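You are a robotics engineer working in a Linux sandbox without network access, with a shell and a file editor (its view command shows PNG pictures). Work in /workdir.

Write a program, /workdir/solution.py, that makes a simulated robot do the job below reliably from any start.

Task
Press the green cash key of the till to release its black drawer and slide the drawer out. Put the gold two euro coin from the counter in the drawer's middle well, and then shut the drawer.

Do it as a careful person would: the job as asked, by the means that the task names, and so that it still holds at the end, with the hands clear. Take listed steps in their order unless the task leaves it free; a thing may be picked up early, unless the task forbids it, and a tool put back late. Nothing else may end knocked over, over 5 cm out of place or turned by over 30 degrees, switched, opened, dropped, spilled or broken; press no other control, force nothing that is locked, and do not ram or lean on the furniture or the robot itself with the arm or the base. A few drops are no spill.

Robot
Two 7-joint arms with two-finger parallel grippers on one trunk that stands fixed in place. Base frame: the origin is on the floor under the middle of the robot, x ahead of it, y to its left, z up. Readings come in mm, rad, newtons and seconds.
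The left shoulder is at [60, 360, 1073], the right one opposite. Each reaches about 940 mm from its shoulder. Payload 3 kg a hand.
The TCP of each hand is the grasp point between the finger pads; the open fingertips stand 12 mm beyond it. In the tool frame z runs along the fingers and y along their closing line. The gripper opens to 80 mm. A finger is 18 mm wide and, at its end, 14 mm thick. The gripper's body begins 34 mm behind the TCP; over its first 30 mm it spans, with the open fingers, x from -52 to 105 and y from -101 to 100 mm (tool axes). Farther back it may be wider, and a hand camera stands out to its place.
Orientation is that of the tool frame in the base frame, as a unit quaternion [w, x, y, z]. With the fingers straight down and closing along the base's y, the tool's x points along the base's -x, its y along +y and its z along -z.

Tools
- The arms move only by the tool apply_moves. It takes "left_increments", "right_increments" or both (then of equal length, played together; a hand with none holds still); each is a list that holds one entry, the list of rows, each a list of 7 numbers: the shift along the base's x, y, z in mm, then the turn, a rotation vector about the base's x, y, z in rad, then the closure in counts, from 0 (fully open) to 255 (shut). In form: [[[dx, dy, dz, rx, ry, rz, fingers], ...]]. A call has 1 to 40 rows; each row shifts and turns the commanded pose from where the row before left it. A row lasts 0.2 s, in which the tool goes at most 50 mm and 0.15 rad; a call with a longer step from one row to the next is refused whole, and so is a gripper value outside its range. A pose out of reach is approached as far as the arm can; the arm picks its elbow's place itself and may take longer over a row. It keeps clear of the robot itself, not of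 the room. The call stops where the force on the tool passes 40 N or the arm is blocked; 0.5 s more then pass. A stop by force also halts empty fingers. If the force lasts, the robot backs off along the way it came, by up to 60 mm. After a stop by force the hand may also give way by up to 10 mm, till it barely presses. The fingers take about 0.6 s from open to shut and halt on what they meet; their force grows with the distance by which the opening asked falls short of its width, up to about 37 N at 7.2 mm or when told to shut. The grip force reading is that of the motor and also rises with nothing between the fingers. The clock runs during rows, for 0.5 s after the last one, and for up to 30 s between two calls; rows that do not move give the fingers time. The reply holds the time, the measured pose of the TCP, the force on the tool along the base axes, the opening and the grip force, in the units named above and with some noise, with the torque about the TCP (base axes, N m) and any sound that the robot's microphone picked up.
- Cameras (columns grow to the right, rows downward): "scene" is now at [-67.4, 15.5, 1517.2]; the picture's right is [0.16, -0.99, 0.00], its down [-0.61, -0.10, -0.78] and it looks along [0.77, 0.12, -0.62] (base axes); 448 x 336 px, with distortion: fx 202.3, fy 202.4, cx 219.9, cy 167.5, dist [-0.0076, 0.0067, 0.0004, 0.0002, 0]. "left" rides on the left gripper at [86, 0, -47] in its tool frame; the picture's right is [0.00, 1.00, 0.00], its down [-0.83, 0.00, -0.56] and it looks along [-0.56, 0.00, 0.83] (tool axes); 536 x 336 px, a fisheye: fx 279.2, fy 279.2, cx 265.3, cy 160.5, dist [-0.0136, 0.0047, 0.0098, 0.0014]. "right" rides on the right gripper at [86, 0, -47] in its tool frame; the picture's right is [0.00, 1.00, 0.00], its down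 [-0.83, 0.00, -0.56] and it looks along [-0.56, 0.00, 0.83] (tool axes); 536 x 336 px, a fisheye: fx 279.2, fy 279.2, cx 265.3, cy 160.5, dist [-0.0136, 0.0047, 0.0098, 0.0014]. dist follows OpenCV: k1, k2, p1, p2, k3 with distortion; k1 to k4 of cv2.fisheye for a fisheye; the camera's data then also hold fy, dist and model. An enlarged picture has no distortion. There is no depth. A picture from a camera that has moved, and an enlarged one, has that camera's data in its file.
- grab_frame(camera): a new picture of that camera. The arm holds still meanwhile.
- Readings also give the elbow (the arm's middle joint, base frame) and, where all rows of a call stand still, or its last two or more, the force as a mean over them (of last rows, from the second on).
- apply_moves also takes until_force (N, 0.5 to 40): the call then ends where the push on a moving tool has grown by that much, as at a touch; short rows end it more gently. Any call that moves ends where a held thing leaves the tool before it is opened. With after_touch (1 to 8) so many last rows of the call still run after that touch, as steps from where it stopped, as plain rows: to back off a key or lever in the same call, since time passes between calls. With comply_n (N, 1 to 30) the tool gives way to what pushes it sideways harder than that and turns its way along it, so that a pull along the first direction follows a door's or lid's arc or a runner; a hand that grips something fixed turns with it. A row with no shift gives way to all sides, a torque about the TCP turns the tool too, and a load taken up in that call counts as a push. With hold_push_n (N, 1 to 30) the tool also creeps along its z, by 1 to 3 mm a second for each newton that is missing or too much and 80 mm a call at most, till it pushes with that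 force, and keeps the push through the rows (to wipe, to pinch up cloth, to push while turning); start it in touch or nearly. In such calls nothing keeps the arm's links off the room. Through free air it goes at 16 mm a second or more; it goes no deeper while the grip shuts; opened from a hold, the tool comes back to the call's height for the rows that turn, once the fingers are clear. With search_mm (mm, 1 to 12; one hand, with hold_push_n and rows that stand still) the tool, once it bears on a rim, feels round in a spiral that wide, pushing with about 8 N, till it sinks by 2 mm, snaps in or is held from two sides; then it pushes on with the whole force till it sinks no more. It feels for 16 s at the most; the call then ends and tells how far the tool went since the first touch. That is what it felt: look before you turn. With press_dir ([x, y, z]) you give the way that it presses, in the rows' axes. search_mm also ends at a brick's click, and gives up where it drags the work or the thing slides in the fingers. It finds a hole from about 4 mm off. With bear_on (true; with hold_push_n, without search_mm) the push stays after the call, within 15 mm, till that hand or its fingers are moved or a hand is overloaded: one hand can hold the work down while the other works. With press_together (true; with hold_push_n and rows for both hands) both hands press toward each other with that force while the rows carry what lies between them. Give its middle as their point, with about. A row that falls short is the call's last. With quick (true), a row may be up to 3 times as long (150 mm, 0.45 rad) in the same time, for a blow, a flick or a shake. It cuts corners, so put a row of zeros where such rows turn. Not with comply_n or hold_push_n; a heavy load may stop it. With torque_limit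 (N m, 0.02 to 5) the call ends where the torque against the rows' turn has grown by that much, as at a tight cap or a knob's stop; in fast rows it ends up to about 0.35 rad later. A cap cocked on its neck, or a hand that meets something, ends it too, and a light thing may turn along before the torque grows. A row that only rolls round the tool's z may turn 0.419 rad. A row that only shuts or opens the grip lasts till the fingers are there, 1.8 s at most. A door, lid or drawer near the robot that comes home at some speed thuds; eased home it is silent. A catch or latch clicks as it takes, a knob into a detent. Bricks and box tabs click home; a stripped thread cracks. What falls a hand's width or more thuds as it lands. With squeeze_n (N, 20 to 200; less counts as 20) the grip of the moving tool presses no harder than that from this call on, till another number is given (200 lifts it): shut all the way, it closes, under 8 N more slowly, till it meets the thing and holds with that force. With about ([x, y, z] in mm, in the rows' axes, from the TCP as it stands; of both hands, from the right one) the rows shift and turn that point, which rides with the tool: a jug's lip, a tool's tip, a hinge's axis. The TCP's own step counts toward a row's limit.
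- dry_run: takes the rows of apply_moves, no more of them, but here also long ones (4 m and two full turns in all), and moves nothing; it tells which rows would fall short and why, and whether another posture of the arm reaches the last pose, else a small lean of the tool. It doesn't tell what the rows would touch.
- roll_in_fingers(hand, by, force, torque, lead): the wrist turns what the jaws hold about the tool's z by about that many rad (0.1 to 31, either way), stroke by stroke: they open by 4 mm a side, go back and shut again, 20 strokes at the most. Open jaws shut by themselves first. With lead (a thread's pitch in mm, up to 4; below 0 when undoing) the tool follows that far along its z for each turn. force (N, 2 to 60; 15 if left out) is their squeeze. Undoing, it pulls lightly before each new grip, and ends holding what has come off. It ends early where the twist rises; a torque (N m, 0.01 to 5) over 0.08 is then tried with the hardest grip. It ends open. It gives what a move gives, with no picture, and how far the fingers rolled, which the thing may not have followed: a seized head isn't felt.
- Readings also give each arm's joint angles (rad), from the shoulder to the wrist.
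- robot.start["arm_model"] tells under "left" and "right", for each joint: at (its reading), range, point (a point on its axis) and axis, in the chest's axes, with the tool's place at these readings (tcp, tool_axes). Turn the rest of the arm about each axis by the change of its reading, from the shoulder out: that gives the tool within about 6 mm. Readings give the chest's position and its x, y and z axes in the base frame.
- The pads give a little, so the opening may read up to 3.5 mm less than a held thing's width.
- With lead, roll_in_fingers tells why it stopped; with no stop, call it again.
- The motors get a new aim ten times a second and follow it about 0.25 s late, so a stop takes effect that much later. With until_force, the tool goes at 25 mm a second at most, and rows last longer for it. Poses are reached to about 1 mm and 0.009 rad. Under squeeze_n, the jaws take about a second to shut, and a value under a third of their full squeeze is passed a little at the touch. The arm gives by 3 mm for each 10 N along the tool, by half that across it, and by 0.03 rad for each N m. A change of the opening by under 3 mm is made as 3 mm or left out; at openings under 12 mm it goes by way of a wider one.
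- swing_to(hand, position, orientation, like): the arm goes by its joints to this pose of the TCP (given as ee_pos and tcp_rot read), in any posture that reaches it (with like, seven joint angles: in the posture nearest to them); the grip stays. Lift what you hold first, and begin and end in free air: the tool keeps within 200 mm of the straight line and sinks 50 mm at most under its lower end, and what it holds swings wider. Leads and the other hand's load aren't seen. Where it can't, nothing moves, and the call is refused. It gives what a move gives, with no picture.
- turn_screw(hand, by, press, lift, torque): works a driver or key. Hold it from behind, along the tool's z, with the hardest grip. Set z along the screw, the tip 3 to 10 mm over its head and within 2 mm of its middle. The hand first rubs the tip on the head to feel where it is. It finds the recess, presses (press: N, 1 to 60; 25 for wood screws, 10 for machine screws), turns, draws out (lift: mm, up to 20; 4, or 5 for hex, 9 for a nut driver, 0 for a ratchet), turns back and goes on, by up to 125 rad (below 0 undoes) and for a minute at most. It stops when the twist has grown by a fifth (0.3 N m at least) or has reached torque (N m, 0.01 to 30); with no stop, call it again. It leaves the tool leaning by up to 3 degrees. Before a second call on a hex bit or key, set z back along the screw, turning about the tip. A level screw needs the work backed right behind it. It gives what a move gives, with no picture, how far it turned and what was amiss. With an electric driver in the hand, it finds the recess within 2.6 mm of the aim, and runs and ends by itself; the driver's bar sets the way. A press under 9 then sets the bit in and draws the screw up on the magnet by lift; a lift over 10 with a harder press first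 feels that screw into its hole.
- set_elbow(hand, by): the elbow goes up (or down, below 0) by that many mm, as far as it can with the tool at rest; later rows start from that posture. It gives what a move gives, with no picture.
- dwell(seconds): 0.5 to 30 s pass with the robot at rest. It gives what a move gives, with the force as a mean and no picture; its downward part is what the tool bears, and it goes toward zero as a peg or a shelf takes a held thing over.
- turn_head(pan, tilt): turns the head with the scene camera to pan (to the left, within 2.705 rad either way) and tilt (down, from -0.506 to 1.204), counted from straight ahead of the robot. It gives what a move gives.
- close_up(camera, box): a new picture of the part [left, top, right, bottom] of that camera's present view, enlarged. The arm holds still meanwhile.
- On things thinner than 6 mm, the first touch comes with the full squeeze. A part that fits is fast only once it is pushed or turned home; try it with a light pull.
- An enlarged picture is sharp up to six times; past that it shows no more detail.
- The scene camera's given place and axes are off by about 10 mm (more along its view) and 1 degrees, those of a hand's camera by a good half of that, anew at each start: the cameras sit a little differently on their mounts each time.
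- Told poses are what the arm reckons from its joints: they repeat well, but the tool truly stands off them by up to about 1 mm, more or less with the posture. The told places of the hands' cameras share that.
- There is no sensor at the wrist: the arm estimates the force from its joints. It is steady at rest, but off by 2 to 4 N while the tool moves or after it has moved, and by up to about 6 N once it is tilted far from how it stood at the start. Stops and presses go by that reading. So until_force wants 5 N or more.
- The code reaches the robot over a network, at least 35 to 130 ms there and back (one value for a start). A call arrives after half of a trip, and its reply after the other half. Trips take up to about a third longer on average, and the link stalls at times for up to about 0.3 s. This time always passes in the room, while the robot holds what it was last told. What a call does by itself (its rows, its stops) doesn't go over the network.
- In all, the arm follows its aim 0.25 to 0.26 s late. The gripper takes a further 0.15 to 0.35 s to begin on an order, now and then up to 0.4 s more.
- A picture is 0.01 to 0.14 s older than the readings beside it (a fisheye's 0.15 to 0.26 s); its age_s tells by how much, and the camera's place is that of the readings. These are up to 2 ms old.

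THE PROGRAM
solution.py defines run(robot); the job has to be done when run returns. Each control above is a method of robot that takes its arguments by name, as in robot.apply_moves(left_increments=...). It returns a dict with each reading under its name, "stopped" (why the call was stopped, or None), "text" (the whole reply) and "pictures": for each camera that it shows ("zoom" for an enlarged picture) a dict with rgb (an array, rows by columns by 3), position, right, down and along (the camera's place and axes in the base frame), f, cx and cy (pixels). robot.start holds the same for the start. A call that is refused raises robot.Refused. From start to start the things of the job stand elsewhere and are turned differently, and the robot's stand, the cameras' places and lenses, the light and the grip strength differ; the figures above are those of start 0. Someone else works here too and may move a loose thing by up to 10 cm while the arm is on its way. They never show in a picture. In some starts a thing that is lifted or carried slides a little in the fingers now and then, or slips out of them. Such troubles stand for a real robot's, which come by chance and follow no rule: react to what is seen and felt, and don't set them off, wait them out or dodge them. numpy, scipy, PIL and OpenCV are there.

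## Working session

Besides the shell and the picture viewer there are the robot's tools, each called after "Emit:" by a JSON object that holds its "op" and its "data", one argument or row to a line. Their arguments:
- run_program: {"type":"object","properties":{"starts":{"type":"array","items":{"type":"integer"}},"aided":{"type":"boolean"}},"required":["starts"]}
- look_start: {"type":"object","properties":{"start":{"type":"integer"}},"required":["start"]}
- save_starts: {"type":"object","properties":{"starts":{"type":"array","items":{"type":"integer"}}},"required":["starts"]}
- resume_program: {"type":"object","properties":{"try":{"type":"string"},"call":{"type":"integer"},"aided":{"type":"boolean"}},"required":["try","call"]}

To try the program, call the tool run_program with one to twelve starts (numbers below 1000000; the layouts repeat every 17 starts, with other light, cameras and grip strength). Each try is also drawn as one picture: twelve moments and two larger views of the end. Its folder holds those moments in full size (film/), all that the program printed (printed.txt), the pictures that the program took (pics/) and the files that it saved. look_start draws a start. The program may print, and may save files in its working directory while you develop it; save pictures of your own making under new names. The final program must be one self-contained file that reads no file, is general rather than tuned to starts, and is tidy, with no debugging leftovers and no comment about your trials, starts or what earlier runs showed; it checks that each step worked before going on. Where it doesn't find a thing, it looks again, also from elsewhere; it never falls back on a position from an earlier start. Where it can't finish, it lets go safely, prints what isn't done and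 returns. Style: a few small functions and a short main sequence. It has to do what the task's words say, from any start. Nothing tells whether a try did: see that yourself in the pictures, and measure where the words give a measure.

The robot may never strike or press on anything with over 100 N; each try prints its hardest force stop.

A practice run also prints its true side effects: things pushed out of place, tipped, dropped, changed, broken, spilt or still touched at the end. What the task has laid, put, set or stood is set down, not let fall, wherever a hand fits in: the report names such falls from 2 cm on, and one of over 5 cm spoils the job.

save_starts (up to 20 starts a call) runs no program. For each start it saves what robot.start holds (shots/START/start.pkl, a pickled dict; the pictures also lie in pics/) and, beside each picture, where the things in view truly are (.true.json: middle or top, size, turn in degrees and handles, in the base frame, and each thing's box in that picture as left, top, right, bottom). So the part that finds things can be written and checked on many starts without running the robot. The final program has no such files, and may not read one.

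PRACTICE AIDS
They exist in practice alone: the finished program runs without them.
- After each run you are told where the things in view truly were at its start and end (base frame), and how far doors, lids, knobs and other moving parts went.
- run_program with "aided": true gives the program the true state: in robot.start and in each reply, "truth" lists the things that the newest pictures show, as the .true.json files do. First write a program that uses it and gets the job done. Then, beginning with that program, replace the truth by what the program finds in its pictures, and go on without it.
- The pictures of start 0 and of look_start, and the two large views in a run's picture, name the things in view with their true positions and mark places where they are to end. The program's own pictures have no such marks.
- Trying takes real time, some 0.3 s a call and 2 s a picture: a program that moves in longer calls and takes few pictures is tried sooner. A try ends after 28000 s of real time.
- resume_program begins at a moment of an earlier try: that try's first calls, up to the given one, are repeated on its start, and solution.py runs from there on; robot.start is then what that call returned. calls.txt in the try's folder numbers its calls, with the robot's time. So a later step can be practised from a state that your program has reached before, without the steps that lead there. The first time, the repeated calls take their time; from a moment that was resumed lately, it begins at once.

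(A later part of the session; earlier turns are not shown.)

Emit:
{"op": "run_program", "data": {
  "starts": [6001,6002,6003,6004,6005,6006,6007,6008,6009,6010,6011,6012]
}}

```text
start 6001: the program ran to its end; ended at 136 s after 91 calls; force stops 0; side effects: none; picture: runs/039_start6001/film.png
truly, at the start (base frame, mm): cash key middle [891.0, -8.0, 994.0], slid to -0.0 (shut 0.0, open 4.0); cash drawer middle [905.0, 109.0, 884.0], slid to 0.0 (shut 0.0, open 220.0); two euro coin middle [366.0, 51.0, 851.0], turned -86.0 degrees; screw cap middle [568.0, 516.0, 1010.0], turned -86.0 degrees; drum tap middle [910.0, 425.0, 1160.0], turned to 0.0 degrees (shut 0.0, open 90.0); screw cap middle [581.0, 607.0, 1010.0], turned -86.0 degrees
truly, at the end (base frame, mm): cash key middle [891.0, -8.0, 994.0], slid to -0.0 (shut 0.0, open 4.0); cash drawer middle [905.0, 109.0, 884.0], slid to -0.0 (shut 0.0, open 220.0); two euro coin middle [861.0, 107.0, 865.0], turned -88.0 degrees; zero key middle [883.0, 108.0, 994.0], slid to -0.0 (shut 0.0, open 4.0); double zero key middle [885.0, 72.0, 994.0], slid to -0.0 (shut 0.0, open 4.0); till power switch middle [892.0, 199.0, 992.0], turned to -8.0 degrees (shut 8.0, open -8.0); one key middle [923.0, 111.0, 994.0], slid to -0.0 (shut 0.0, open 4.0); two key middle [925.0, 75.0, 994.0], slid to -0.0 (shut 0.0, open 4.0); three key middle [928.0, 39.0, 994.0], slid to -0.0 (shut 0.0, open 4.0); four key middle [963.0, 113.0, 994.0], slid to -0.0 (shut 0.0, open 4.0); card key middle [931.0, -5.0, 994.0], slid to -0.0 (shut 0.0, open 4.0); five key middle [965.0, 78.0, 994.0], slid to -0.0 (shut 0.0, open 4.0); six key middle [968.0, 42.0, 994.0], slid to -0.0 (shut 0.0, open 4.0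); plus key middle [971.0, -2.0, 994.0], slid to -0.0 (shut 0.0, open 4.0); seven key middle [1003.0, 116.0, 994.0], slid to -0.0 (shut 0.0, open 4.0); eight key middle [1005.0, 80.0, 994.0], slid to -0.0 (shut 0.0, open 4.0)
truly, parts that move: cash key slides from 0 (shut) to 4 (open) mm: -0 at the start, -0 to 3.7 on the way, -0 at the end; cash drawer slides from 0 (shut) to 220 (open) mm: 0 at the start, 0 to 212.8 on the way, -0 at the end; drum tap turns from 0 (shut) to 90 (open) degrees: 0 at the start, 0 to 0 on the way, 0 at the end; double zero key slides from 0 (shut) to 4 (open) mm: -0 at the start, -0 to -0 on the way, -0 at the end; card key slides from 0 (shut) to 4 (open) mm: -0 at the start, -0 to -0 on the way, -0 at the end; three key slides from 0 (shut) to 4 (open) mm: -0 at the start, -0 to -0 on the way, -0 at the end; zero key slides from 0 (shut) to 4 (open) mm: -0 at the start, -0 to -0 on the way, -0 at the end; two key slides from 0 (shut) to 4 (open) mm: -0 at the start, -0 to -0 on the way, -0 at the end
Done: the coin lies in the middle well and the drawer is shut.

start 6002: the program ran to its end; ended at 140 s after 91 calls; force stops 0; side effects: none; picture: runs/039_start6002/film.png
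truly, at the start (base frame, mm): cash key middle [843.0, -33.0, 994.0], slid to -0.0 (shut 0.0, open 4.0); cash drawer middle [857.0, 84.0, 884.0], slid to 0.0 (shut 0.0, open 220.0); two euro coin middle [318.0, 25.0, 851.0], turned -86.0 degrees; card key middle [883.0, -30.0, 994.0], slid to -0.0 (shut 0.0, open 4.0); screw cap middle [520.0, 491.0, 1010.0], turned -86.0 degrees; double zero key middle [838.0, 47.0, 994.0], slid to -0.0 (shut 0.0, open 4.0); three key middle [880.0, 14.0, 994.0], slid to -0.0 (shut 0.0, open 4.0); zero key middle [835.0, 83.0, 994.0], slid to -0.0 (shut 0.0, open 4.0); plus key middle [923.0, -27.0, 994.0], slid to -0.0 (shut 0.0, open 4.0); two key middle [878.0, 49.0, 994.0], slid to -0.0 (shut 0.0, open 4.0); six key middle [920.0, 16.0, 994.0], slid to -0.0 (shut 0.0, open 4.0); card reader five key middle [475.0, 271.0, 881.0], slid to -0.0 (shut 0.0, open 2.0); one key middle [875.0, 85.0, 994.0], slid to -0.0 (shut 0.0, open 4.0); card reader enter key middle [447.0, 249.0, 875.0], slid to -0.0 (shut 0.0, open 2.0); card reader cancel key middle [440.0, 281.0, 875.0], slid to -0.0 (shut 0.0, open 2.0); five key middle [917.0, 52.0, 994.0], slid to -0.0 (shut 0.0, open 4.0)
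truly, at the end (base frame, mm): cash key middle [843.0, -33.0, 994.0], slid to -0.0 (shut 0.0, open 4.0); cash drawer middle [857.0, 84.0, 884.0], slid to -0.0 (shut 0.0, open 220.0); two euro coin middle [820.0, 83.0, 865.0], turned -87.0 degrees; zero key middle [835.0, 83.0, 994.0], slid to -0.0 (shut 0.0, open 4.0); double zero key middle [838.0, 47.0, 994.0], slid to -0.0 (shut 0.0, open 4.0); till power switch middle [844.0, 173.0, 992.0], turned to -8.0 degrees (shut 8.0, open -8.0); one key middle [875.0, 85.0, 994.0], slid to -0.0 (shut 0.0, open 4.0); two key middle [878.0, 49.0, 994.0], slid to -0.0 (shut 0.0, open 4.0); three key middle [880.0, 14.0, 994.0], slid to -0.0 (shut 0.0, open 4.0); four key middle [915.0, 88.0, 994.0], slid to -0.0 (shut 0.0, open 4.0); card key middle [883.0, -30.0, 994.0], slid to -0.0 (shut 0.0, open 4.0); five key middle [917.0, 52.0, 994.0], slid to -0.0 (shut 0.0, open 4.0); six key middle [920.0, 16.0, 994.0], slid to -0.0 (shut 0.0, open 4.0); screw cap middle [520.0, 491.0, 1010.0], turned -86.0 degrees; plus key middle [923.0, -27.0, 994.0], slid to -0.0 (shut 0.0, open 4.0); seven key middle [955.0, 91.0, 994.0], slid to -0.0 (shut 0.0, open 4.0)
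truly, parts that move: cash key slides from 0 (shut) to 4 (open) mm: -0 at the start, -0 to 3.8 on the way, -0 at the end; cash drawer slides from 0 (shut) to 220 (open) mm: 0 at the start, 0 to 214 on the way, -0 at the end; card key slides from 0 (shut) to 4 (open) mm: -0 at the start, -0 to -0 on the way, -0 at the end; double zero key slides from 0 (shut) to 4 (open) mm: -0 at the start, -0 to -0 on the way, -0 at the end; three key slides from 0 (shut) to 4 (open) mm: -0 at the start, -0 to -0 on the way, -0 at the end; zero key slides from 0 (shut) to 4 (open) mm: -0 at the start, -0 to -0 on the way, -0 at the end; plus key slides from 0 (shut) to 4 (open) mm: -0 at the start, -0 to -0 on the way, -0 at the end; two key slides from 0 (shut) to 4 (open) mm: -0 at the start, -0 to -0 on the way, -0 at the end
Done: the coin lies in the middle well and the drawer is shut.

start 6003: the program ran to its end; ended at 133 s after 89 calls; force stops 0; side effects: none; picture: runs/039_start6003/film.png
truly, at the start (base frame, mm): cash key middle [839.0, -62.0, 994.0], slid to -0.0 (shut 0.0, open 4.0); cash drawer middle [862.0, 54.0, 884.0], slid to 0.0 (shut 0.0, open 220.0); two euro coin middle [320.0, 43.0, 851.0], turned -91.0 degrees; card reader five key middle [498.0, 274.0, 881.0], slid to -0.0 (shut 0.0, open 2.0); card key middle [879.0, -62.0, 994.0], slid to -0.0 (shut 0.0, open 4.0); screw cap middle [562.0, 489.0, 1010.0], turned -91.0 degrees; card reader enter key middle [468.0, 254.0, 875.0], slid to -0.0 (shut 0.0, open 2.0); card reader cancel key middle [464.0, 287.0, 875.0], slid to -0.0 (shut 0.0, open 2.0)
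truly, at the end (base frame, mm): cash key middle [839.0, -62.0, 994.0], slid to -0.0 (shut 0.0, open 4.0); cash drawer middle [862.0, 54.0, 884.0], slid to -0.0 (shut 0.0, open 220.0); two euro coin middle [828.0, 54.0, 865.0], turned -70.0 degrees; zero key middle [840.0, 54.0, 994.0], slid to -0.0 (shut 0.0, open 4.0); double zero key middle [840.0, 18.0, 994.0], slid to -0.0 (shut 0.0, open 4.0); till power switch middle [857.0, 144.0, 992.0], turned to -8.0 degrees (shut 8.0, open -8.0); one key middle [880.0, 54.0, 994.0], slid to -0.0 (shut 0.0, open 4.0); two key middle [880.0, 18.0, 994.0], slid to -0.0 (shut 0.0, open 4.0); three key middle [879.0, -18.0, 994.0], slid to -0.0 (shut 0.0, open 4.0); four key middle [920.0, 53.0, 994.0], slid to -0.0 (shut 0.0, open 4.0); card key middle [879.0, -62.0, 994.0], slid to -0.0 (shut 0.0, open 4.0); five key middle [920.0, 17.0, 994.0], slid to -0.0 (shut 0.0, open 4.0); six key middle [919.0, -19.0, 994.0], slid to -0.0 (shut 0.0, open 4.0); screw cap middle [562.0, 489.0, 1010.0], turned -91.0 degrees; plus key middle [919.0, -63.0, 994.0], slid to -0.0 (shut 0.0, open 4.0); seven key middle [960.0, 52.0, 994.0], slid to -0.0 (shut 0.0, open 4.0)
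truly, parts that move: cash key slides from 0 (shut) to 4 (open) mm: -0 at the start, -0 to 3.8 on the way, -0 at the end; cash drawer slides from 0 (shut) to 220 (open) mm: 0 at the start, 0 to 216.8 on the way, -0 at the end; card reader five key slides from 0 (shut) to 2 (open) mm: -0 at the start, -0 to -0 on the way, -0 at the end; card key slides from 0 (shut) to 4 (open) mm: -0 at the start, -0 to -0 on the way, -0 at the end; card reader enter key slides from 0 (shut) to 2 (open) mm: -0 at the start, -0 to -0 on the way, -0 at the end; card reader cancel key slides from 0 (shut) to 2 (open) mm: -0 at the start, -0 to -0 on the way, -0 at the end; double zero key slides from 0 (shut) to 4 (open) mm: -0 at the start, -0 to -0 on the way, -0 at the end; three key slides from 0 (shut) to 4 (open) mm: -0 at the start, -0 to -0 on the way, -0 at the end
Looking again: the coin slipped out of the fingers.
Done: the coin lies in the middle well and the drawer is shut.

start 6004: the program ran to its end; ended at 139 s after 91 calls; force stops 0; side effects: none; picture: runs/039_start6004/film.png
truly, at the start (base frame, mm): cash key middle [894.0, -65.0, 994.0], slid to -0.0 (shut 0.0, open 4.0); cash drawer middle [911.0, 52.0, 884.0], slid to 0.0 (shut 0.0, open 220.0); two euro coin middle [370.0, 5.0, 851.0], turned -87.0 degrees; screw cap middle [583.0, 466.0, 1010.0], turned -87.0 degrees
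truly, at the end (base frame, mm): cash key middle [894.0, -65.0, 994.0], slid to -0.0 (shut 0.0, open 4.0); cash drawer middle [911.0, 52.0, 884.0], slid to -0.0 (shut 0.0, open 220.0); two euro coin middle [875.0, 50.0, 865.0], turned -88.0 degrees; zero key middle [889.0, 51.0, 994.0], slid to -0.0 (shut 0.0, open 4.0); double zero key middle [891.0, 15.0, 994.0], slid to -0.0 (shut 0.0, open 4.0); till power switch middle [900.0, 141.0, 992.0], turned to -8.0 degrees (shut 8.0, open -8.0); one key middle [929.0, 53.0, 994.0], slid to -0.0 (shut 0.0, open 4.0); two key middle [931.0, 17.0, 994.0], slid to -0.0 (shut 0.0, open 4.0); three key middle [932.0, -19.0, 994.0], slid to -0.0 (shut 0.0, open 4.0); four key middle [969.0, 55.0, 994.0], slid to -0.0 (shut 0.0, open 4.0); card key middle [934.0, -63.0, 994.0], slid to -0.0 (shut 0.0, open 4.0); five key middle [971.0, 19.0, 994.0], slid to -0.0 (shut 0.0, open 4.0); six key middle [972.0, -17.0, 994.0], slid to -0.0 (shut 0.0, open 4.0); plus key middle [974.0, -61.0, 994.0], slid to -0.0 (shut 0.0, open 4.0); seven key middle [1009.0, 57.0, 994.0], slid to -0.0 (shut 0.0, open 4.0); screw cap middle [583.0, 466.0, 1010.0], turned -87.0 degrees
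truly, parts that move: cash key slides from 0 (shut) to 4 (open) mm: -0 at the start, -0 to 3.9 on the way, -0 at the end; cash drawer slides from 0 (shut) to 220 (open) mm: 0 at the start, 0 to 215.6 on the way, -0 at the end; double zero key slides from 0 (shut) to 4 (open) mm: -0 at the start, -0 to -0 on the way, -0 at the end; card key slides from 0 (shut) to 4 (open) mm: -0 at the start, -0 to -0 on the way, -0 at the end; zero key slides from 0 (shut) to 4 (open) mm: -0 at the start, -0 to -0 on the way, -0 at the end; three key slides from 0 (shut) to 4 (open) mm: -0 at the start, -0 to -0 on the way, -0 at the end; two key slides from 0 (shut) to 4 (open) mm: -0 at the start, -0 to -0 on the way, -0 at the end; plus key slides from 0 (shut) to 4 (open) mm: -0 at the start, -0 to -0 on the way, -0 at the end
Done: the coin lies in the middle well and the drawer is shut.

start 6005: the program ran to its end; ended at 142 s after 91 calls; force stops 0; side effects: none; picture: runs/039_start6005/film.png
truly, at the start (base frame, mm): cash key middle [928.0, -101.0, 994.0], slid to -0.0 (shut 0.0, open 4.0); cash drawer middle [959.0, 12.0, 884.0], slid to 0.0 (shut 0.0, open 220.0); two euro coin middle [417.0, 35.0, 851.0], turned -95.0 degrees
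truly, at the end (base frame, mm): cash key middle [928.0, -101.0, 994.0], slid to -0.0 (shut 0.0, open 4.0); cash drawer middle [959.0, 12.0, 884.0], slid to -0.0 (shut 0.0, open 220.0); two euro coin middle [919.0, 16.0, 865.0], turned -87.0 degrees; zero key middle [937.0, 14.0, 994.0], slid to -0.0 (shut 0.0, open 4.0); double zero key middle [934.0, -22.0, 994.0], slid to -0.0 (shut 0.0, open 4.0); till power switch middle [960.0, 103.0, 992.0], turned to -8.0 degrees (shut 8.0, open -8.0); one key middle [977.0, 11.0, 994.0], slid to -0.0 (shut 0.0, open 4.0); two key middle [974.0, -25.0, 994.0], slid to -0.0 (shut 0.0, open 4.0); three key middle [971.0, -61.0, 994.0], slid to -0.0 (shut 0.0, open 4.0); four key middle [1017.0, 8.0, 994.0], slid to -0.0 (shut 0.0, open 4.0); card key middle [968.0, -105.0, 994.0], slid to -0.0 (shut 0.0, open 4.0); five key middle [1014.0, -28.0, 994.0], slid to -0.0 (shut 0.0, open 4.0); six key middle [1011.0, -64.0, 994.0], slid to -0.0 (shut 0.0, open 4.0); plus key middle [1008.0, -108.0, 994.0], slid to -0.0 (shut 0.0, open 4.0); seven key middle [1057.0, 5.0, 994.0], slid to -0.0 (shut 0.0, open 4.0); eight key middle [1054.0, -31.0, 994.0], slid to -0.0 (shut 0.0, open 4.0)
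truly, parts that move: cash key slides from 0 (shut) to 4 (open) mm: -0 at the start, -0 to 3.7 on the way, -0 at the end; cash drawer slides from 0 (shut) to 220 (open) mm: 0 at the start, 0 to 213.9 on the way, -0 at the end; double zero key slides from 0 (shut) to 4 (open) mm: -0 at the start, -0 to -0 on the way, -0 at the end; card key slides from 0 (shut) to 4 (open) mm: -0 at the start, -0 to -0 on the way, -0 at the end; three key slides from 0 (shut) to 4 (open) mm: -0 at the start, -0 to -0 on the way, -0 at the end; zero key slides from 0 (shut) to 4 (open) mm: -0 at the start, -0 to -0 on the way, -0 at the end; two key slides from 0 (shut) to 4 (open) mm: -0 at the start, -0 to -0 on the way, -0 at the end; plus key slides from 0 (shut) to 4 (open) mm: -0 at the start, -0 to -0 on the way, -0 at the end
Done: the coin lies in the middle well and the drawer is shut.

start 6006: the program ran to its end; ended at 171 s after 112 calls; force stops 0; side effects: none; picture: runs/039_start6006/film.png
truly, at the start (base frame, mm): cash key middle [861.0, -15.0, 994.0], slid to -0.0 (shut 0.0, open 4.0); cash drawer middle [893.0, 99.0, 884.0], slid to 0.0 (shut 0.0, open 220.0); two euro coin middle [351.0, 126.0, 851.0], turned -95.0 degrees
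truly, at the end (base frame, mm): cash key middle [861.0, -15.0, 994.0], slid to -0.0 (shut 0.0, open 4.0); cash drawer middle [893.0, 99.0, 884.0], slid to -0.0 (shut 0.0, open 220.0); two euro coin middle [853.0, 102.0, 865.0], turned -4.0 degrees; zero key middle [871.0, 101.0, 994.0], slid to -0.0 (shut 0.0, open 4.0); double zero key middle [868.0, 65.0, 994.0], slid to -0.0 (shut 0.0, open 4.0); till power switch middle [894.0, 189.0, 992.0], turned to -8.0 degrees (shut 8.0, open -8.0); one key middle [911.0, 97.0, 994.0], slid to -0.0 (shut 0.0, open 4.0); two key middle [908.0, 61.0, 994.0], slid to -0.0 (shut 0.0, open 4.0); three key middle [905.0, 25.0, 994.0], slid to -0.0 (shut 0.0, open 4.0); four key middle [951.0, 94.0, 994.0], slid to -0.0 (shut 0.0, open 4.0); card key middle [901.0, -18.0, 994.0], slid to -0.0 (shut 0.0, open 4.0); five key middle [948.0, 58.0, 994.0], slid to -0.0 (shut 0.0, open 4.0); six key middle [944.0, 22.0, 994.0], slid to -0.0 (shut 0.0, open 4.0); plus key middle [941.0, -22.0, 994.0], slid to -0.0 (shut 0.0, open 4.0); seven key middle [990.0, 90.0, 994.0], slid to -0.0 (shut 0.0, open 4.0); eight key middle [987.0, 54.0, 994.0], slid to -0.0 (shut 0.0, open 4.0)
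truly, parts that move: cash key slides from 0 (shut) to 4 (open) mm: -0 at the start, -0 to 3.9 on the way, -0 at the end; cash drawer slides from 0 (shut) to 220 (open) mm: 0 at the start, 0 to 214.5 on the way, -0 at the end; card key slides from 0 (shut) to 4 (open) mm: -0 at the start, -0 to -0 on the way, -0 at the end; double zero key slides from 0 (shut) to 4 (open) mm: -0 at the start, -0 to -0 on the way, -0 at the end; three key slides from 0 (shut) to 4 (open) mm: -0 at the start, -0 to -0 on the way, -0 at the end; zero key slides from 0 (shut) to 4 (open) mm: -0 at the start, -0 to -0 on the way, -0 at the end; plus key slides from 0 (shut) to 4 (open) mm: -0 at the start, -0 to -0 on the way, -0 at the end; two key slides from 0 (shut) to 4 (open) mm: -0 at the start, -0 to -0 on the way, -0 at the end
Looking again: the coin is no longer where it was seen.
Done: the coin lies in the middle well and the drawer is shut.

start 6007: the program ran to its end; ended at 139 s after 91 calls; force stops 0; side effects: none; picture: runs/039_start6007/film.png
truly, at the start (base frame, mm): cash key middle [824.0, -101.0, 994.0], slid to -0.0 (shut 0.0, open 4.0); cash drawer middle [854.0, 13.0, 884.0], slid to 0.0 (shut 0.0, open 220.0); two euro coin middle [312.0, 31.0, 851.0], turned -94.0 degrees; screw cap middle [578.0, 463.0, 1010.0], turned -94.0 degrees; dip dish middle [403.0, -25.0, 865.0], turned -94.0 degrees; double zero key middle [829.0, -22.0, 994.0], slid to -0.0 (shut 0.0, open 4.0); card key middle [863.0, -104.0, 994.0], slid to -0.0 (shut 0.0, open 4.0)
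truly, at the end (base frame, mm): cash key middle [824.0, -101.0, 994.0], slid to -0.0 (shut 0.0, open 4.0); cash drawer middle [854.0, 13.0, 884.0], slid to -0.0 (shut 0.0, open 220.0); two euro coin middle [817.0, 15.0, 865.0], turned -84.0 degrees; zero key middle [832.0, 14.0, 994.0], slid to -0.0 (shut 0.0, open 4.0); double zero key middle [829.0, -22.0, 994.0], slid to -0.0 (shut 0.0, open 4.0); till power switch middle [853.0, 103.0, 992.0], turned to -8.0 degrees (shut 8.0, open -8.0); one key middle [872.0, 11.0, 994.0], slid to -0.0 (shut 0.0, open 4.0); two key middle [869.0, -25.0, 994.0], slid to -0.0 (shut 0.0, open 4.0); three key middle [867.0, -60.0, 994.0], slid to -0.0 (shut 0.0, open 4.0); four key middle [912.0, 9.0, 994.0], slid to -0.0 (shut 0.0, open 4.0); card key middle [863.0, -104.0, 994.0], slid to -0.0 (shut 0.0, open 4.0); five key middle [909.0, -27.0, 994.0], slid to -0.0 (shut 0.0, open 4.0); six key middle [906.0, -63.0, 994.0], slid to -0.0 (shut 0.0, open 4.0); plus key middle [903.0, -107.0, 994.0], slid to -0.0 (shut 0.0, open 4.0); screw cap middle [578.0, 463.0, 1010.0], turned -94.0 degrees; seven key middle [951.0, 6.0, 994.0], slid to -0.0 (shut 0.0, open 4.0)
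truly, parts that move: cash key slides from 0 (shut) to 4 (open) mm: -0 at the start, -0 to 3.8 on the way, -0 at the end; cash drawer slides from 0 (shut) to 220 (open) mm: 0 at the start, 0 to 213.5 on the way, -0 at the end; double zero key slides from 0 (shut) to 4 (open) mm: -0 at the start, -0 to -0 on the way, -0 at the end; card key slides from 0 (shut) to 4 (open) mm: -0 at the start, -0 to -0 on the way, -0 at the end; three key slides from 0 (shut) to 4 (open) mm: -0 at the start, -0 to -0 on the way, -0 at the end; zero key slides from 0 (shut) to 4 (open) mm: -0 at the start, -0 to -0 on the way, -0 at the end; two key slides from 0 (shut) to 4 (open) mm: -0 at the start, -0 to -0 on the way, -0 at the end; plus key slides from 0 (shut) to 4 (open) mm: -0 at the start, -0 to -0 on the way, -0 at the end
Done: the coin lies in the middle well and the drawer is shut.

start 6008: the program ran to its end; ended at 162 s after 112 calls; force stops 0; side effects: none; picture: runs/039_start6008/film.png
truly, at the start (base frame, mm): cash key middle [884.0, 9.0, 994.0], slid to -0.0 (shut 0.0, open 4.0); cash drawer middle [892.0, 126.0, 884.0], slid to 0.0 (shut 0.0, open 220.0); two euro coin middle [356.0, 41.0, 851.0], turned -83.0 degrees
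truly, at the end (base frame, mm): cash key middle [884.0, 9.0, 994.0], slid to -0.0 (shut 0.0, open 4.0); cash drawer middle [892.0, 126.0, 884.0], slid to -0.0 (shut 0.0, open 220.0); two euro coin middle [855.0, 123.0, 865.0], turned -78.0 degrees; zero key middle [870.0, 124.0, 994.0], slid to -0.0 (shut 0.0, open 4.0); double zero key middle [874.0, 88.0, 994.0], slid to -0.0 (shut 0.0, open 4.0); till power switch middle [874.0, 215.0, 992.0], turned to -8.0 degrees (shut 8.0, open -8.0); one key middle [910.0, 129.0, 994.0], slid to -0.0 (shut 0.0, open 4.0); two key middle [914.0, 93.0, 994.0], slid to -0.0 (shut 0.0, open 4.0); three key middle [918.0, 57.0, 994.0], slid to -0.0 (shut 0.0, open 4.0); four key middle [949.0, 134.0, 994.0], slid to -0.0 (shut 0.0, open 4.0); card key middle [924.0, 14.0, 994.0], slid to -0.0 (shut 0.0, open 4.0); five key middle [954.0, 98.0, 994.0], slid to -0.0 (shut 0.0, open 4.0); six key middle [958.0, 62.0, 994.0], slid to -0.0 (shut 0.0, open 4.0); plus key middle [963.0, 18.0, 994.0], slid to -0.0 (shut 0.0, open 4.0); screw cap middle [535.0, 516.0, 1010.0], turned -83.0 degrees; seven key middle [989.0, 138.0, 994.0], slid to -0.0 (shut 0.0, open 4.0)
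truly, parts that move: cash key slides from 0 (shut) to 4 (open) mm: -0 at the start, -0 to 3.7 on the way, -0 at the end; cash drawer slides from 0 (shut) to 220 (open) mm: 0 at the start, 0 to 213.9 on the way, -0 at the end; double zero key slides from 0 (shut) to 4 (open) mm: -0 at the start, -0 to -0 on the way, -0 at the end; card key slides from 0 (shut) to 4 (open) mm: -0 at the start, -0 to -0 on the way, -0 at the end; zero key slides from 0 (shut) to 4 (open) mm: -0 at the start, -0 to -0 on the way, -0 at the end; three key slides from 0 (shut) to 4 (open) mm: -0 at the start, -0 to -0 on the way, -0 at the end; two key slides from 0 (shut) to 4 (open) mm: -0 at the start, -0 to -0 on the way, -0 at the end; plus key slides from 0 (shut) to 4 (open) mm: -0 at the start, -0 to -0 on the way, -0 at the end
Looking again: the coin is no longer where it was seen.
Done: the coin lies in the middle well and the drawer is shut.

start 6009: the program ran to its end; ended at 139 s after 91 calls; force stops 0; side effects: none; picture: runs/039_start6009/film.png
truly, at the start (base frame, mm): cash key middle [908.0, -195.0, 994.0], slid to -0.0 (shut 0.0, open 4.0); cash drawer middle [944.0, -82.0, 884.0], slid to 0.0 (shut 0.0, open 220.0); two euro coin middle [403.0, -39.0, 851.0], turned -97.0 degrees; screw cap middle [689.0, 381.0, 1010.0], turned -97.0 degrees; card reader five key middle [603.0, 173.0, 881.0], slid to -0.0 (shut 0.0, open 2.0); card reader cancel key middle [570.0, 189.0, 875.0], slid to -0.0 (shut 0.0, open 2.0); card reader enter key middle [571.0, 156.0, 875.0], slid to -0.0 (shut 0.0, open 2.0); screw cap middle [719.0, 468.0, 1010.0], turned -97.0 degrees; card reader middle [644.0, 174.0, 876.0], turned -89.0 degrees; desk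 bell middle [447.0, 207.0, 881.0], turned -97.0 degrees; empty refill bottle middle [689.0, 381.0, 932.0], turned -97.0 degrees
truly, at the end (base frame, mm): cash key middle [908.0, -195.0, 994.0], slid to -0.0 (shut 0.0, open 4.0); cash drawer middle [944.0, -82.0, 884.0], slid to -0.0 (shut 0.0, open 220.0); two euro coin middle [906.0, -78.0, 865.0], turned -99.0 degrees; zero key middle [922.0, -80.0, 994.0], slid to -0.0 (shut 0.0, open 4.0); double zero key middle [918.0, -115.0, 994.0], slid to -0.0 (shut 0.0, open 4.0); till power switch middle [947.0, 8.0, 992.0], turned to -8.0 degrees (shut 8.0, open -8.0); one key middle [961.0, -84.0, 994.0], slid to -0.0 (shut 0.0, open 4.0); two key middle [957.0, -120.0, 994.0], slid to -0.0 (shut 0.0, open 4.0); three key middle [953.0, -156.0, 994.0], slid to -0.0 (shut 0.0, open 4.0); four key middle [1001.0, -89.0, 994.0], slid to -0.0 (shut 0.0, open 4.0); card key middle [948.0, -199.0, 994.0], slid to -0.0 (shut 0.0, open 4.0); five key middle [997.0, -125.0, 994.0], slid to -0.0 (shut 0.0, open 4.0); six key middle [993.0, -160.0, 994.0], slid to -0.0 (shut 0.0, open 4.0); plus key middle [988.0, -204.0, 994.0], slid to -0.0 (shut 0.0, open 4.0); seven key middle [1041.0, -94.0, 994.0], slid to -0.0 (shut 0.0, open 4.0); eight key middle [1037.0, -129.0, 994.0], slid to -0.0 (shut 0.0, open 4.0)
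truly, parts that move: cash key slides from 0 (shut) to 4 (open) mm: -0 at the start, -0 to 3.7 on the way, -0 at the end; cash drawer slides from 0 (shut) to 220 (open) mm: 0 at the start, 0 to 214 on the way, -0 at the end; card reader five key slides from 0 (shut) to 2 (open) mm: -0 at the start, -0 to -0 on the way, -0 at the end; card reader cancel key slides from 0 (shut) to 2 (open) mm: -0 at the start, -0 to -0 on the way, -0 at the end; card reader enter key slides from 0 (shut) to 2 (open) mm: -0 at the start, -0 to -0 on the way, -0 at the end; double zero key slides from 0 (shut) to 4 (open) mm: -0 at the start, -0 to -0 on the way, -0 at the end; card key slides from 0 (shut) to 4 (open) mm: -0 at the start, -0 to -0 on the way, -0 at the end; three key slides from 0 (shut) to 4 (open) mm: -0 at the start, -0 to -0 on the way, -0 at the end
Done: the coin lies in the middle well and the drawer is shut.

start 6010: the program ran to its end; ended at 76 s after 50 calls; force stops 0; side effects: none; picture: runs/039_start6010/film.png
truly, at the start (base frame, mm): cash key middle [851.0, 115.0, 994.0], slid to -0.0 (shut 0.0, open 4.0); cash drawer middle [862.0, 232.0, 884.0], slid to 0.0 (shut 0.0, open 220.0); two euro coin middle [324.0, 160.0, 851.0], turned -84.0 degrees; screw cap middle [515.0, 631.0, 1010.0], turned -84.0 degrees; card reader five key middle [475.0, 410.0, 881.0], slid to -0.0 (shut 0.0, open 2.0); card reader enter key middle [447.0, 386.0, 875.0], slid to -0.0 (shut 0.0, open 2.0); card reader cancel key middle [440.0, 418.0, 875.0], slid to -0.0 (shut 0.0, open 2.0); desk bell middle [315.0, 410.0, 881.0], turned -84.0 degrees; card reader middle [515.0, 420.0, 876.0], turned -76.0 degrees; bank card middle [389.0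, 267.0, 850.0], turned -72.0 degrees
truly, at the end (base frame, mm): cash key middle [851.0, 115.0, 994.0], slid to -0.0 (shut 0.0, open 4.0); cash drawer middle [759.0, 222.0, 884.0], slid to 102.9 (shut 0.0, open 220.0); two euro coin middle [324.0, 160.0, 851.0], turned -84.0 degrees; middle coin well top [703.0, 217.0, 864.0], turned -84.0 degrees; zero key middle [840.0, 230.0, 994.0], slid to -0.0 (shut 0.0, open 4.0); double zero key middle [843.0, 194.0, 994.0], slid to -0.0 (shut 0.0, open 4.0); two cent coin middle [714.0, 303.0, 865.0], turned -84.0 degrees; twenty cent coin middle [712.0, 117.0, 865.0], turned -84.0 degrees; one euro coin middle [671.0, 334.0, 865.0], turned -84.0 degrees; till power switch middle [846.0, 321.0, 992.0], turned to -8.0 degrees (shut 8.0, open -8.0); one key middle [880.0, 234.0, 994.0], slid to -0.0 (shut 0.0, open 4.0); two key middle [883.0, 198.0, 994.0], slid to -0.0 (shut 0.0, open 4.0); three key middle [887.0, 162.0, 994.0], slid to -0.0 (shut 0.0, open 4.0); card key middle [891.0, 118.0, 994.0], slid to -0.0 (shut 0.0, open 4.0); four key middle [919.0, 238.0, 994.0], slid to -0.0 (shut 0.0, open 4.0); five key middle [923.0, 202.0, 994.0], slid to -0.0 (shut 0.0, open 4.0)
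truly, parts that move: cash key slides from 0 (shut) to 4 (open) mm: -0 at the start, -0 to 3.6 on the way, -0 at the end; cash drawer slides from 0 (shut) to 220 (open) mm: 0 at the start, 0 to 102.9 on the way, 102.9 at the end; card reader five key slides from 0 (shut) to 2 (open) mm: -0 at the start, -0 to -0 on the way, -0 at the end; card reader enter key slides from 0 (shut) to 2 (open) mm: -0 at the start, -0 to -0 on the way, -0 at the end; card reader cancel key slides from 0 (shut) to 2 (open) mm: -0 at the start, -0 to -0 on the way, -0 at the end; card key slides from 0 (shut) to 4 (open) mm: -0 at the start, -0 to -0 on the way, -0 at the end; double zero key slides from 0 (shut) to 4 (open) mm: -0 at the start, -0 to -0 on the way, -0 at the end; three key slides from 0 (shut) to 4 (open) mm: -0 at the start, -0 to -0 on the way, -0 at the end
Not done: open the drawer, put the coin in the middle well, shut the drawer (the right hand fell short: out of reach).

start 6011: the program ran to its end; ended at 144 s after 91 calls; force stops 0; side effects: none; picture: runs/039_start6011/film.png
truly, at the start (base frame, mm): cash key middle [897.0, -187.0, 994.0], slid to -0.0 (shut 0.0, open 4.0); cash drawer middle [932.0, -74.0, 884.0], slid to 0.0 (shut 0.0, open 220.0); two euro coin middle [391.0, -36.0, 851.0], turned -96.0 degrees
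truly, at the end (base frame, mm): cash key middle [897.0, -187.0, 994.0], slid to -0.0 (shut 0.0, open 4.0); cash drawer middle [932.0, -74.0, 884.0], slid to -0.0 (shut 0.0, open 220.0); two euro coin middle [894.0, -69.0, 865.0], turned -101.0 degrees; zero key middle [910.0, -71.0, 994.0], slid to -0.0 (shut 0.0, open 4.0); double zero key middle [906.0, -107.0, 994.0], slid to -0.0 (shut 0.0, open 4.0); till power switch middle [935.0, 16.0, 992.0], turned to -8.0 degrees (shut 8.0, open -8.0); one key middle [950.0, -76.0, 994.0], slid to -0.0 (shut 0.0, open 4.0); two key middle [946.0, -111.0, 994.0], slid to -0.0 (shut 0.0, open 4.0); three key middle [942.0, -147.0, 994.0], slid to -0.0 (shut 0.0, open 4.0); four key middle [989.0, -80.0, 994.0], slid to -0.0 (shut 0.0, open 4.0); card key middle [937.0, -191.0, 994.0], slid to -0.0 (shut 0.0, open 4.0); five key middle [986.0, -116.0, 994.0], slid to -0.0 (shut 0.0, open 4.0); six key middle [982.0, -151.0, 994.0], slid to -0.0 (shut 0.0, open 4.0); plus key middle [977.0, -195.0, 994.0], slid to -0.0 (shut 0.0, open 4.0); seven key middle [1029.0, -84.0, 994.0], slid to -0.0 (shut 0.0, open 4.0); eight key middle [1025.0, -120.0, 994.0], slid to -0.0 (shut 0.0, open 4.0)
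truly, parts that move: cash key slides from 0 (shut) to 4 (open) mm: -0 at the start, -0 to 3.8 on the way, -0 at the end; cash drawer slides from 0 (shut) to 220 (open) mm: 0 at the start, 0 to 213.5 on the way, -0 at the end; double zero key slides from 0 (shut) to 4 (open) mm: -0 at the start, -0 to -0 on the way, -0 at the end; card key slides from 0 (shut) to 4 (open) mm: -0 at the start, -0 to -0 on the way, -0 at the end; three key slides from 0 (shut) to 4 (open) mm: -0 at the start, -0 to -0 on the way, -0 at the end; zero key slides from 0 (shut) to 4 (open) mm: -0 at the start, -0 to -0 on the way, -0 at the end; two key slides from 0 (shut) to 4 (open) mm: -0 at the start, -0 to -0 on the way, -0 at the end; plus key slides from 0 (shut) to 4 (open) mm: -0 at the start, -0 to -0 on the way, -0 at the end
Done: the coin lies in the middle well and the drawer is shut.

start 6012: the program ran to its end; ended at 144 s after 91 calls; force stops 0; side effects: none; picture: runs/039_start6012/film.png
truly, at the start (base frame, mm): cash key middle [917.0, -17.0, 994.0], slid to -0.0 (shut 0.0, open 4.0); cash drawer middle [927.0, 101.0, 884.0], slid to 0.0 (shut 0.0, open 220.0); two euro coin middle [390.0, 25.0, 851.0], turned -84.0 degrees; screw cap middle [577.0, 497.0, 1010.0], turned -84.0 degrees; card reader five key middle [539.0, 276.0, 881.0], slid to -0.0 (shut 0.0, open 2.0); card reader cancel key middle [504.0, 284.0, 875.0], slid to -0.0 (shut 0.0, open 2.0); screw cap middle [588.0, 589.0, 1010.0], turned -84.0 degrees; card reader enter key middle [512.0, 252.0, 875.0], slid to -0.0 (shut 0.0, open 2.0); card reader middle [579.0, 286.0, 876.0], turned -76.0 degrees; empty refill bottle middle [577.0, 497.0, 932.0], turned -84.0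 degrees; desk bell middle [379.0, 275.0, 881.0], turned -84.0 degrees; drum tap middle [922.0, 416.0, 1160.0], turned to 0.0 degrees (shut 0.0, open 90.0)
truly, at the end (base frame, mm): cash key middle [917.0, -17.0, 994.0], slid to -0.0 (shut 0.0, open 4.0); cash drawer middle [927.0, 101.0, 884.0], slid to -0.0 (shut 0.0, open 220.0); two euro coin middle [892.0, 98.0, 865.0], turned -85.0 degrees; zero key middle [905.0, 98.0, 994.0], slid to -0.0 (shut 0.0, open 4.0); double zero key middle [909.0, 63.0, 994.0], slid to -0.0 (shut 0.0, open 4.0); till power switch middle [911.0, 190.0, 992.0], turned to -8.0 degrees (shut 8.0, open -8.0); one key middle [945.0, 103.0, 994.0], slid to -0.0 (shut 0.0, open 4.0); two key middle [948.0, 67.0, 994.0], slid to -0.0 (shut 0.0, open 4.0); three key middle [952.0, 31.0, 994.0], slid to -0.0 (shut 0.0, open 4.0); four key middle [984.0, 107.0, 994.0], slid to -0.0 (shut 0.0, open 4.0); card key middle [957.0, -13.0, 994.0], slid to -0.0 (shut 0.0, open 4.0); five key middle [988.0, 71.0, 994.0], slid to -0.0 (shut 0.0, open 4.0); six key middle [992.0, 35.0, 994.0], slid to -0.0 (shut 0.0, open 4.0); plus key middle [996.0, -9.0, 994.0], slid to -0.0 (shut 0.0, open 4.0); seven key middle [1024.0, 111.0, 994.0], slid to -0.0 (shut 0.0, open 4.0); screw cap middle [577.0, 497.0, 1010.0], turned -84.0 degrees
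truly, parts that move: cash key slides from 0 (shut) to 4 (open) mm: -0 at the start, -0 to 3.6 on the way, -0 at the end; cash drawer slides from 0 (shut) to 220 (open) mm: 0 at the start, 0 to 213.8 on the way, -0 at the end; card reader five key slides from 0 (shut) to 2 (open) mm: -0 at the start, -0 to -0 on the way, -0 at the end; card reader cancel key slides from 0 (shut) to 2 (open) mm: -0 at the start, -0 to -0 on the way, -0 at the end; card reader enter key slides from 0 (shut) to 2 (open) mm: -0 at the start, -0 to -0 on the way, -0 at the end; drum tap turns from 0 (shut) to 90 (open) degrees: 0 at the start, 0 to 0 on the way, 0 at the end; double zero key slides from 0 (shut) to 4 (open) mm: -0 at the start, -0 to -0 on the way, -0 at the end; card key slides from 0 (shut) to 4 (open) mm: -0 at the start, -0 to -0 on the way, -0 at the end
Done: the coin lies in the middle well and the drawer is shut.
```

View /workdir/runs/039_start6010/film.png

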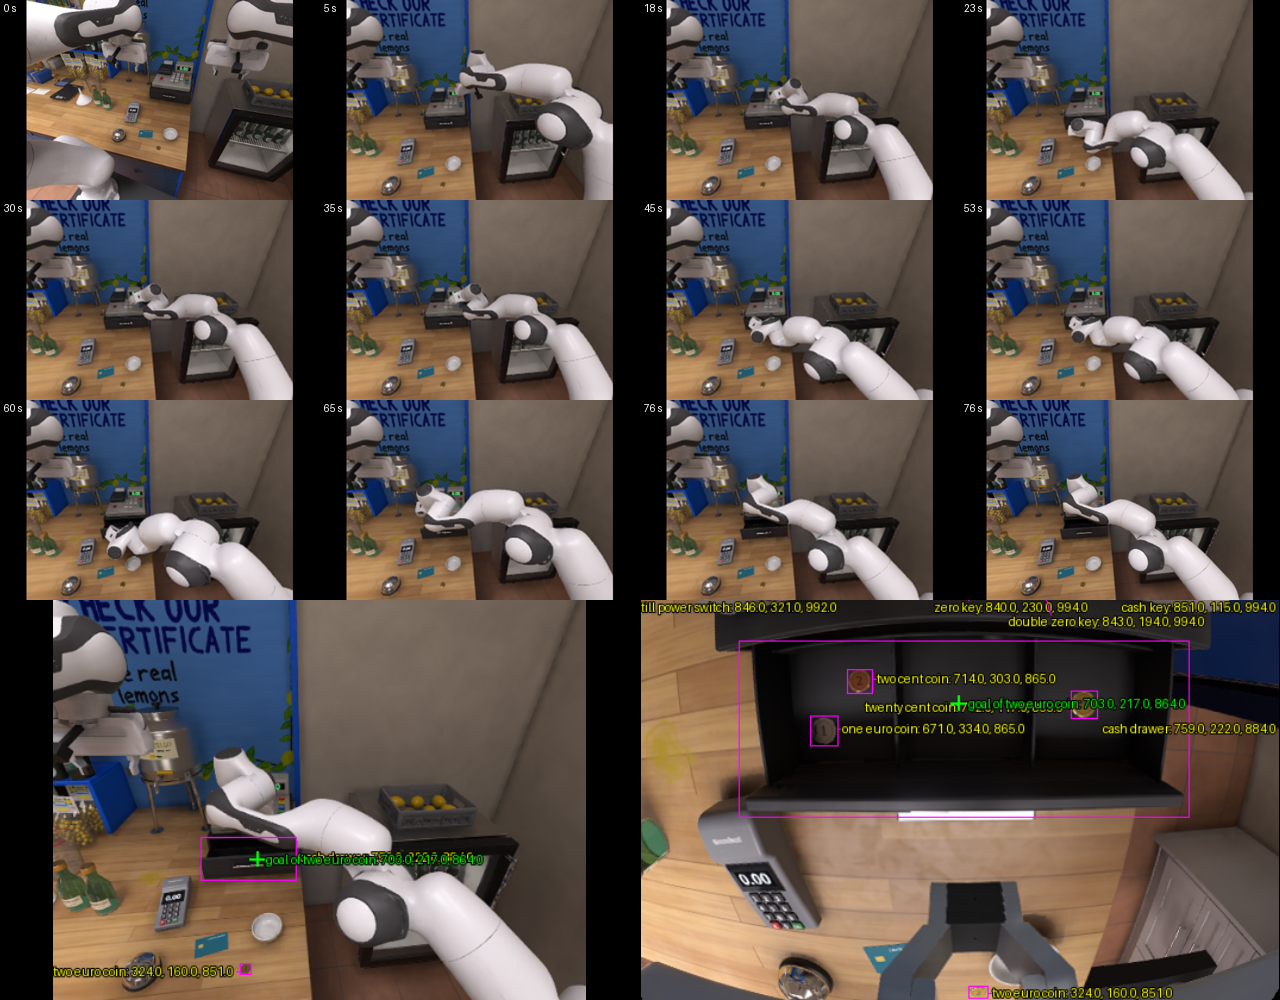

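```bash
cd /workdir && f(){ awk '{printf "%s %5.1f %s\n",$1,$2-p,substr($4,1,5); p=$2}' runs/$1/calls.txt | sed -n 24,52p; }; paste <(f 039_start6010) <(f 038_start9); sed -n '/> press_cash_key/,/> stow_coin/p' runs/038_start9/log.txt | sed -e 's/ w .* q / q /' -e 's/  */ /g' | cut -c1-120
```

```text
24   3.1 apply	24   3.0 apply
25   0.9 apply	25   1.1 apply
26   2.8 apply	26   2.6 apply
27   1.4 apply	27   2.1 apply
28   1.1 apply	28   1.0 apply
29   1.2 set_e	29   1.0 set_e
30   1.6 apply	30   1.6 apply
31   2.3 apply	31   2.4 apply
32   1.0 apply	32   1.1 apply
33   1.3 apply	33   1.4 apply
34   5.6 apply	34   5.6 apply
35   1.2 apply	35   1.1 apply
36   2.6 apply	36   2.6 apply
37   2.6 apply	37   2.6 apply
38   1.0 apply	38   1.1 apply
39   1.1 apply	39   1.0 apply
40   1.2 apply	40   1.2 apply
41   2.4 apply	41   2.3 apply
42   1.1 apply	42   0.8 apply
43   0.0 grab_	43   0.1 grab_
44   1.4 apply	44   1.6 apply
45   1.7 apply	45   1.3 apply
46   1.6 apply	46   1.4 apply
47   1.2 apply	47   3.7 apply
48   1.7 apply	48   1.2 apply
49   1.4 apply	49   1.1 apply
50   0.9 apply	50   0.8 apply
	51   0.1 grab_
	52   1.5 apply
> press_cash_key
 28.6 r n=1 [-71.1 0.6 215.2] q [ 0.7 0.7 0.2 1.2 -0.8 0.8 -2. ] el [ 260. -172. 1250.]
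 30.9 r n=5 [ 73.1 -116.1 222.8] q [ 0.3 0.9 0.4 1.1 -0.7 0.3 -2.7] el [ 339. -244. 1197.]
 32.2 r n=3 [ 94. -119.3 174. ] q [ 0.3 1.1 0.4 0.9 -0.7 0.3 -2.8] el [ 352. -235. 1148.]
 35.2 r n=12 [ 94.6 -118. 158.3] q [ 0.3 1.1 0.4 0.9 -0.7 0.2 -2.8] el [ 354. -232. 1137.]
 36.3 r n=2 [ 74.1 -118. 220.9] q [ 0.3 0.9 0.4 1.1 -0.7 0.3 -2.7] el [ 340. -246. 1195.]
> pull_tab
> wedge_tab
 38.9 r n=10 [-55.1 -1.3 200.7] q [ 1.1 0.8 -0.5 1.3 -1.1 0.5 -0.8] el [ 216. -128. 1242.]
 41.0 r n=1 [-54.9 -1.2 199.8] q [ 1.1 0.8 -0.5 1.3 -1.1 0.5 -0.8] el [ 217. -128. 1242.]
 42.0 r n=2 [-50.1 0.1 141.5] q [ 1.1 0.9 -0.5 1.3 -1.2 0.4 -0.7] el [ 224. -114. 1212.]
 elbow None [ 1. 0.9 -0.4 1.3 -1.3 0.5 -0.7] [ 234. -123. 1216.] [-49.9 0.3 140.6]
 44.6 r n=5 [-35.5 -0.4 70.4] q [ 1. 1. -0.4 1.1 -1.3 0.5 -0.6] el [ 251. -112. 1166.]
 47.0 r n=9 [-23.2 -0. 70.3] q [ 1. 1.1 -0.4 1.1 -1.3 0.5 -0.6] el [ 260. -115. 1154.]
 48.1 r n=1 [-23.2 -0. 70.2] q [ 1. 1.1 -0.4 1.1 -1.3 0.5 -0.6] el [ 260. -115. 1154.]
 49.5 r n=3 [-22.2 0.2 69.1] q [ 1. 1.1 -0.4 1.1 -1.3 0.5 -0.6] el [ 261. -115. 1152.]
 55.1 r n=1 [-22.7 0. 69.5] q [ 1. 1.1 -0.4 1.1 -1.3 0.4 -0.6] el [ 261. -115. 1153.]
 56.2 r n=3 [-22.7 0. 69.4] q [ 1. 1.1 -0.4 1.1 -1.3 0.5 -0.6] el [ 260. -114. 1152.]
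= wedge_tab True (0.0s)
 58.8 r n=10 [-39.1 0.1 69.3] q [ 1. 1. -0.4 1.2 -1.3 0.5 -0.5] el [ 247. -110. 1168.]
 61.4 r n=10 [-121.3 -0.1 69.4] q [ 1.2 0.8 -0.5 1.5 -1.5 0.5 -0.3] el [ 193. -104. 1226.]
 62.5 r n=1 [-122.2 0. 67.2] q [ 1.2 0.8 -0.5 1.5 -1.5 0.5 -0.4] el [ 194. -105. 1226.]
 63.5 r n=2 [-144.7 0.7 77. ] q [ 1.3 0.8 -0.5 1.6 -1.5 0.5 -0.3] el [ 180. -109. 1244.]
 64.7 r n=3 [-144.1 0.2 176.7] q [ 1.2 0.6 -0.4 1.6 -1.4 0.6 -0.5] el [ 171. -142. 1290.]
> measure_drawer
 67.0 r n=9 [-129.9 19.7 215. ] q [ 0.8 0.7 0.1 1.3 -0.6 0.9 -2.1] el [ 230. -165. 1272.]
 67.8 r n=1 [-129.9 20. 215.5] q [ 0.8 0.7 0.1 1.3 -0.6 0.9 -2.1] el [ 230. -165. 1273.]
= drawer_out 97.00 (0.0s)
> hook_drawer
 69.5 r n=1 [-129.9 19.9 215.5] q [ 0.8 0.7 0.1 1.3 -0.6 0.9 -2.1] el [ 230. -165. 1273.]
 70.8 r n=3 [-70.8 1.2 149.5] q [ 0.8 1.2 0.1 0.4 -0.3 1.3 -2.4] el [ 287. -129. 1110.]
 72.2 r n=4 [-65.4 -0.3 91.2] q [ 0.7 1.3 0.1 0.4 -0.3 1.3 -2.4] el [ 291. -131. 1094.]
 75.9 r n=16 [-192. 0.8 91.1] q [ 0.8 0.7 0.2 1.5 -0.4 0.8 -2.1] el [ 239. -171. 1270.]
 77.1 r n=3 [-176.6 0.6 145.3] q [ 0.7 0.6 0.2 1.4 -0.3 1. -2.2] el [ 238. -176. 1276.]
> measure_drawer
 78.2 r n=3 [-241.9 19. 214.9] q [ 0.9 0.4 0.1 1.7 -0.6 0.8 -1.9] el [ 175. -199. 1333.]
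 79.0 r n=1 [-242.1 19.9 215.1] q [ 0.9 0.4 0.1 1.7 -0.6 0.8 -1.9] el [ 175. -199. 1332.]
= drawer_out 212.00 (0.0s)
> stow_coin
```

```bash
cd /workdir && cat > solution.py <<'E'
def run(robot):
    s = robot.start
    print(s["stopped"], s.get("heard"), s["right_ee_pos"], s["right_force"], s["right_joint angles"], [l for l in s['text'].split('\n') if not l.startswith(('left','right','chest','head','time'))])
E
python - <<'E'
import glob,re,collections
m=collections.defaultdict(list)
for f in glob.glob('runs/0[123][0-9]*/log.txt'):
    if int(f[5:8])<13: continue
    cur=None
    for l in open(f):
        if l.startswith('>'): cur=l.split()[1]
        g=re.search(r' r n=.* q \[(.*?)\]',l)
        if g and cur: m[cur].append((float(g.group(1).split()[3]),f[5:-8]))
for k,v in m.items(): print(k,sorted(set(v))[:5])
E
```

```text
survey [(1.0, '013_start9'), (1.0, '016_start113'), (1.0, '016_start128'), (1.0, '021_start113'), (1.0, '038_start113')]
feel_counter [(1.0, '013_start9'), (1.0, '016_start113'), (1.0, '016_start128'), (1.0, '021_start113'), (1.0, '038_start113')]
search_counter [(1.7, '014_start2'), (1.9, '014_start2'), (1.9, '019_start900011'), (2.0, '013_start9'), (2.1, '014_start2')]
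pick_coin [(1.2, '014_start5'), (1.7, '014_start2'), (1.8, '019_start900011'), (1.9, '014_start1'), (1.9, '016_start118')]
coin_below [(1.4, '014_start5'), (1.8, '014_start2'), (1.9, '019_start900011'), (1.9, '021_start900011'), (2.0, '014_start1')]
lay_coin [(0.9, '013_start9'), (0.9, '016_start128'), (0.9, '038_start9'), (1.0, '013_start9'), (1.0, '016_start128')]
press_cash_key [(0.7, '022_start900011'), (0.9, '013_start9'), (0.9, '016_start113'), (0.9, '016_start128'), (0.9, '038_start113')]
pull_tab [(1.1, '013_start9'), (1.1, '016_start128'), (1.2, '013_start9'), (1.2, '016_start113'), (1.2, '016_start128')]
measure_drawer [(0.5, '013_start9'), (0.5, '016_start128'), (0.5, '038_start9'), (0.9, '015_start4'), (0.9, '016_start116')]
hook_drawer [(0.4, '013_start9'), (0.4, '038_start9'), (0.5, '016_start128'), (0.6, '013_start9'), (0.6, '016_start128')]
withdraw [(0.4, '013_start9'), (0.5, '016_start128'), (0.5, '038_start9'), (0.6, '016_start116'), (0.7, '014_start5')]
coin_in_well [(1.3, '013_start9'), (1.3, '016_start128'), (1.3, '038_start9'), (1.5, '014_start5'), (1.5, '015_start4')]
carry_over_front [(0.9, '013_start9'), (0.9, '016_start128'), (0.9, '038_start9'), (1.2, '014_start5'), (1.2, '015_start4')]
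push_drawer [(1.2, '013_start9'), (1.2, '016_start128'), (1.2, '038_start9'), (1.3, '013_start9'), (1.3, '016_start113')]
bare_spot [(2.1, '019_start900011'), (2.4, '014_start2'), (2.5, '014_start1')]
wedge_tab [(1.1, '038_start9'), (1.2, '038_start113'), (1.2, '038_start9'), (1.3, '038_start113'), (1.3, '038_start123')]
```

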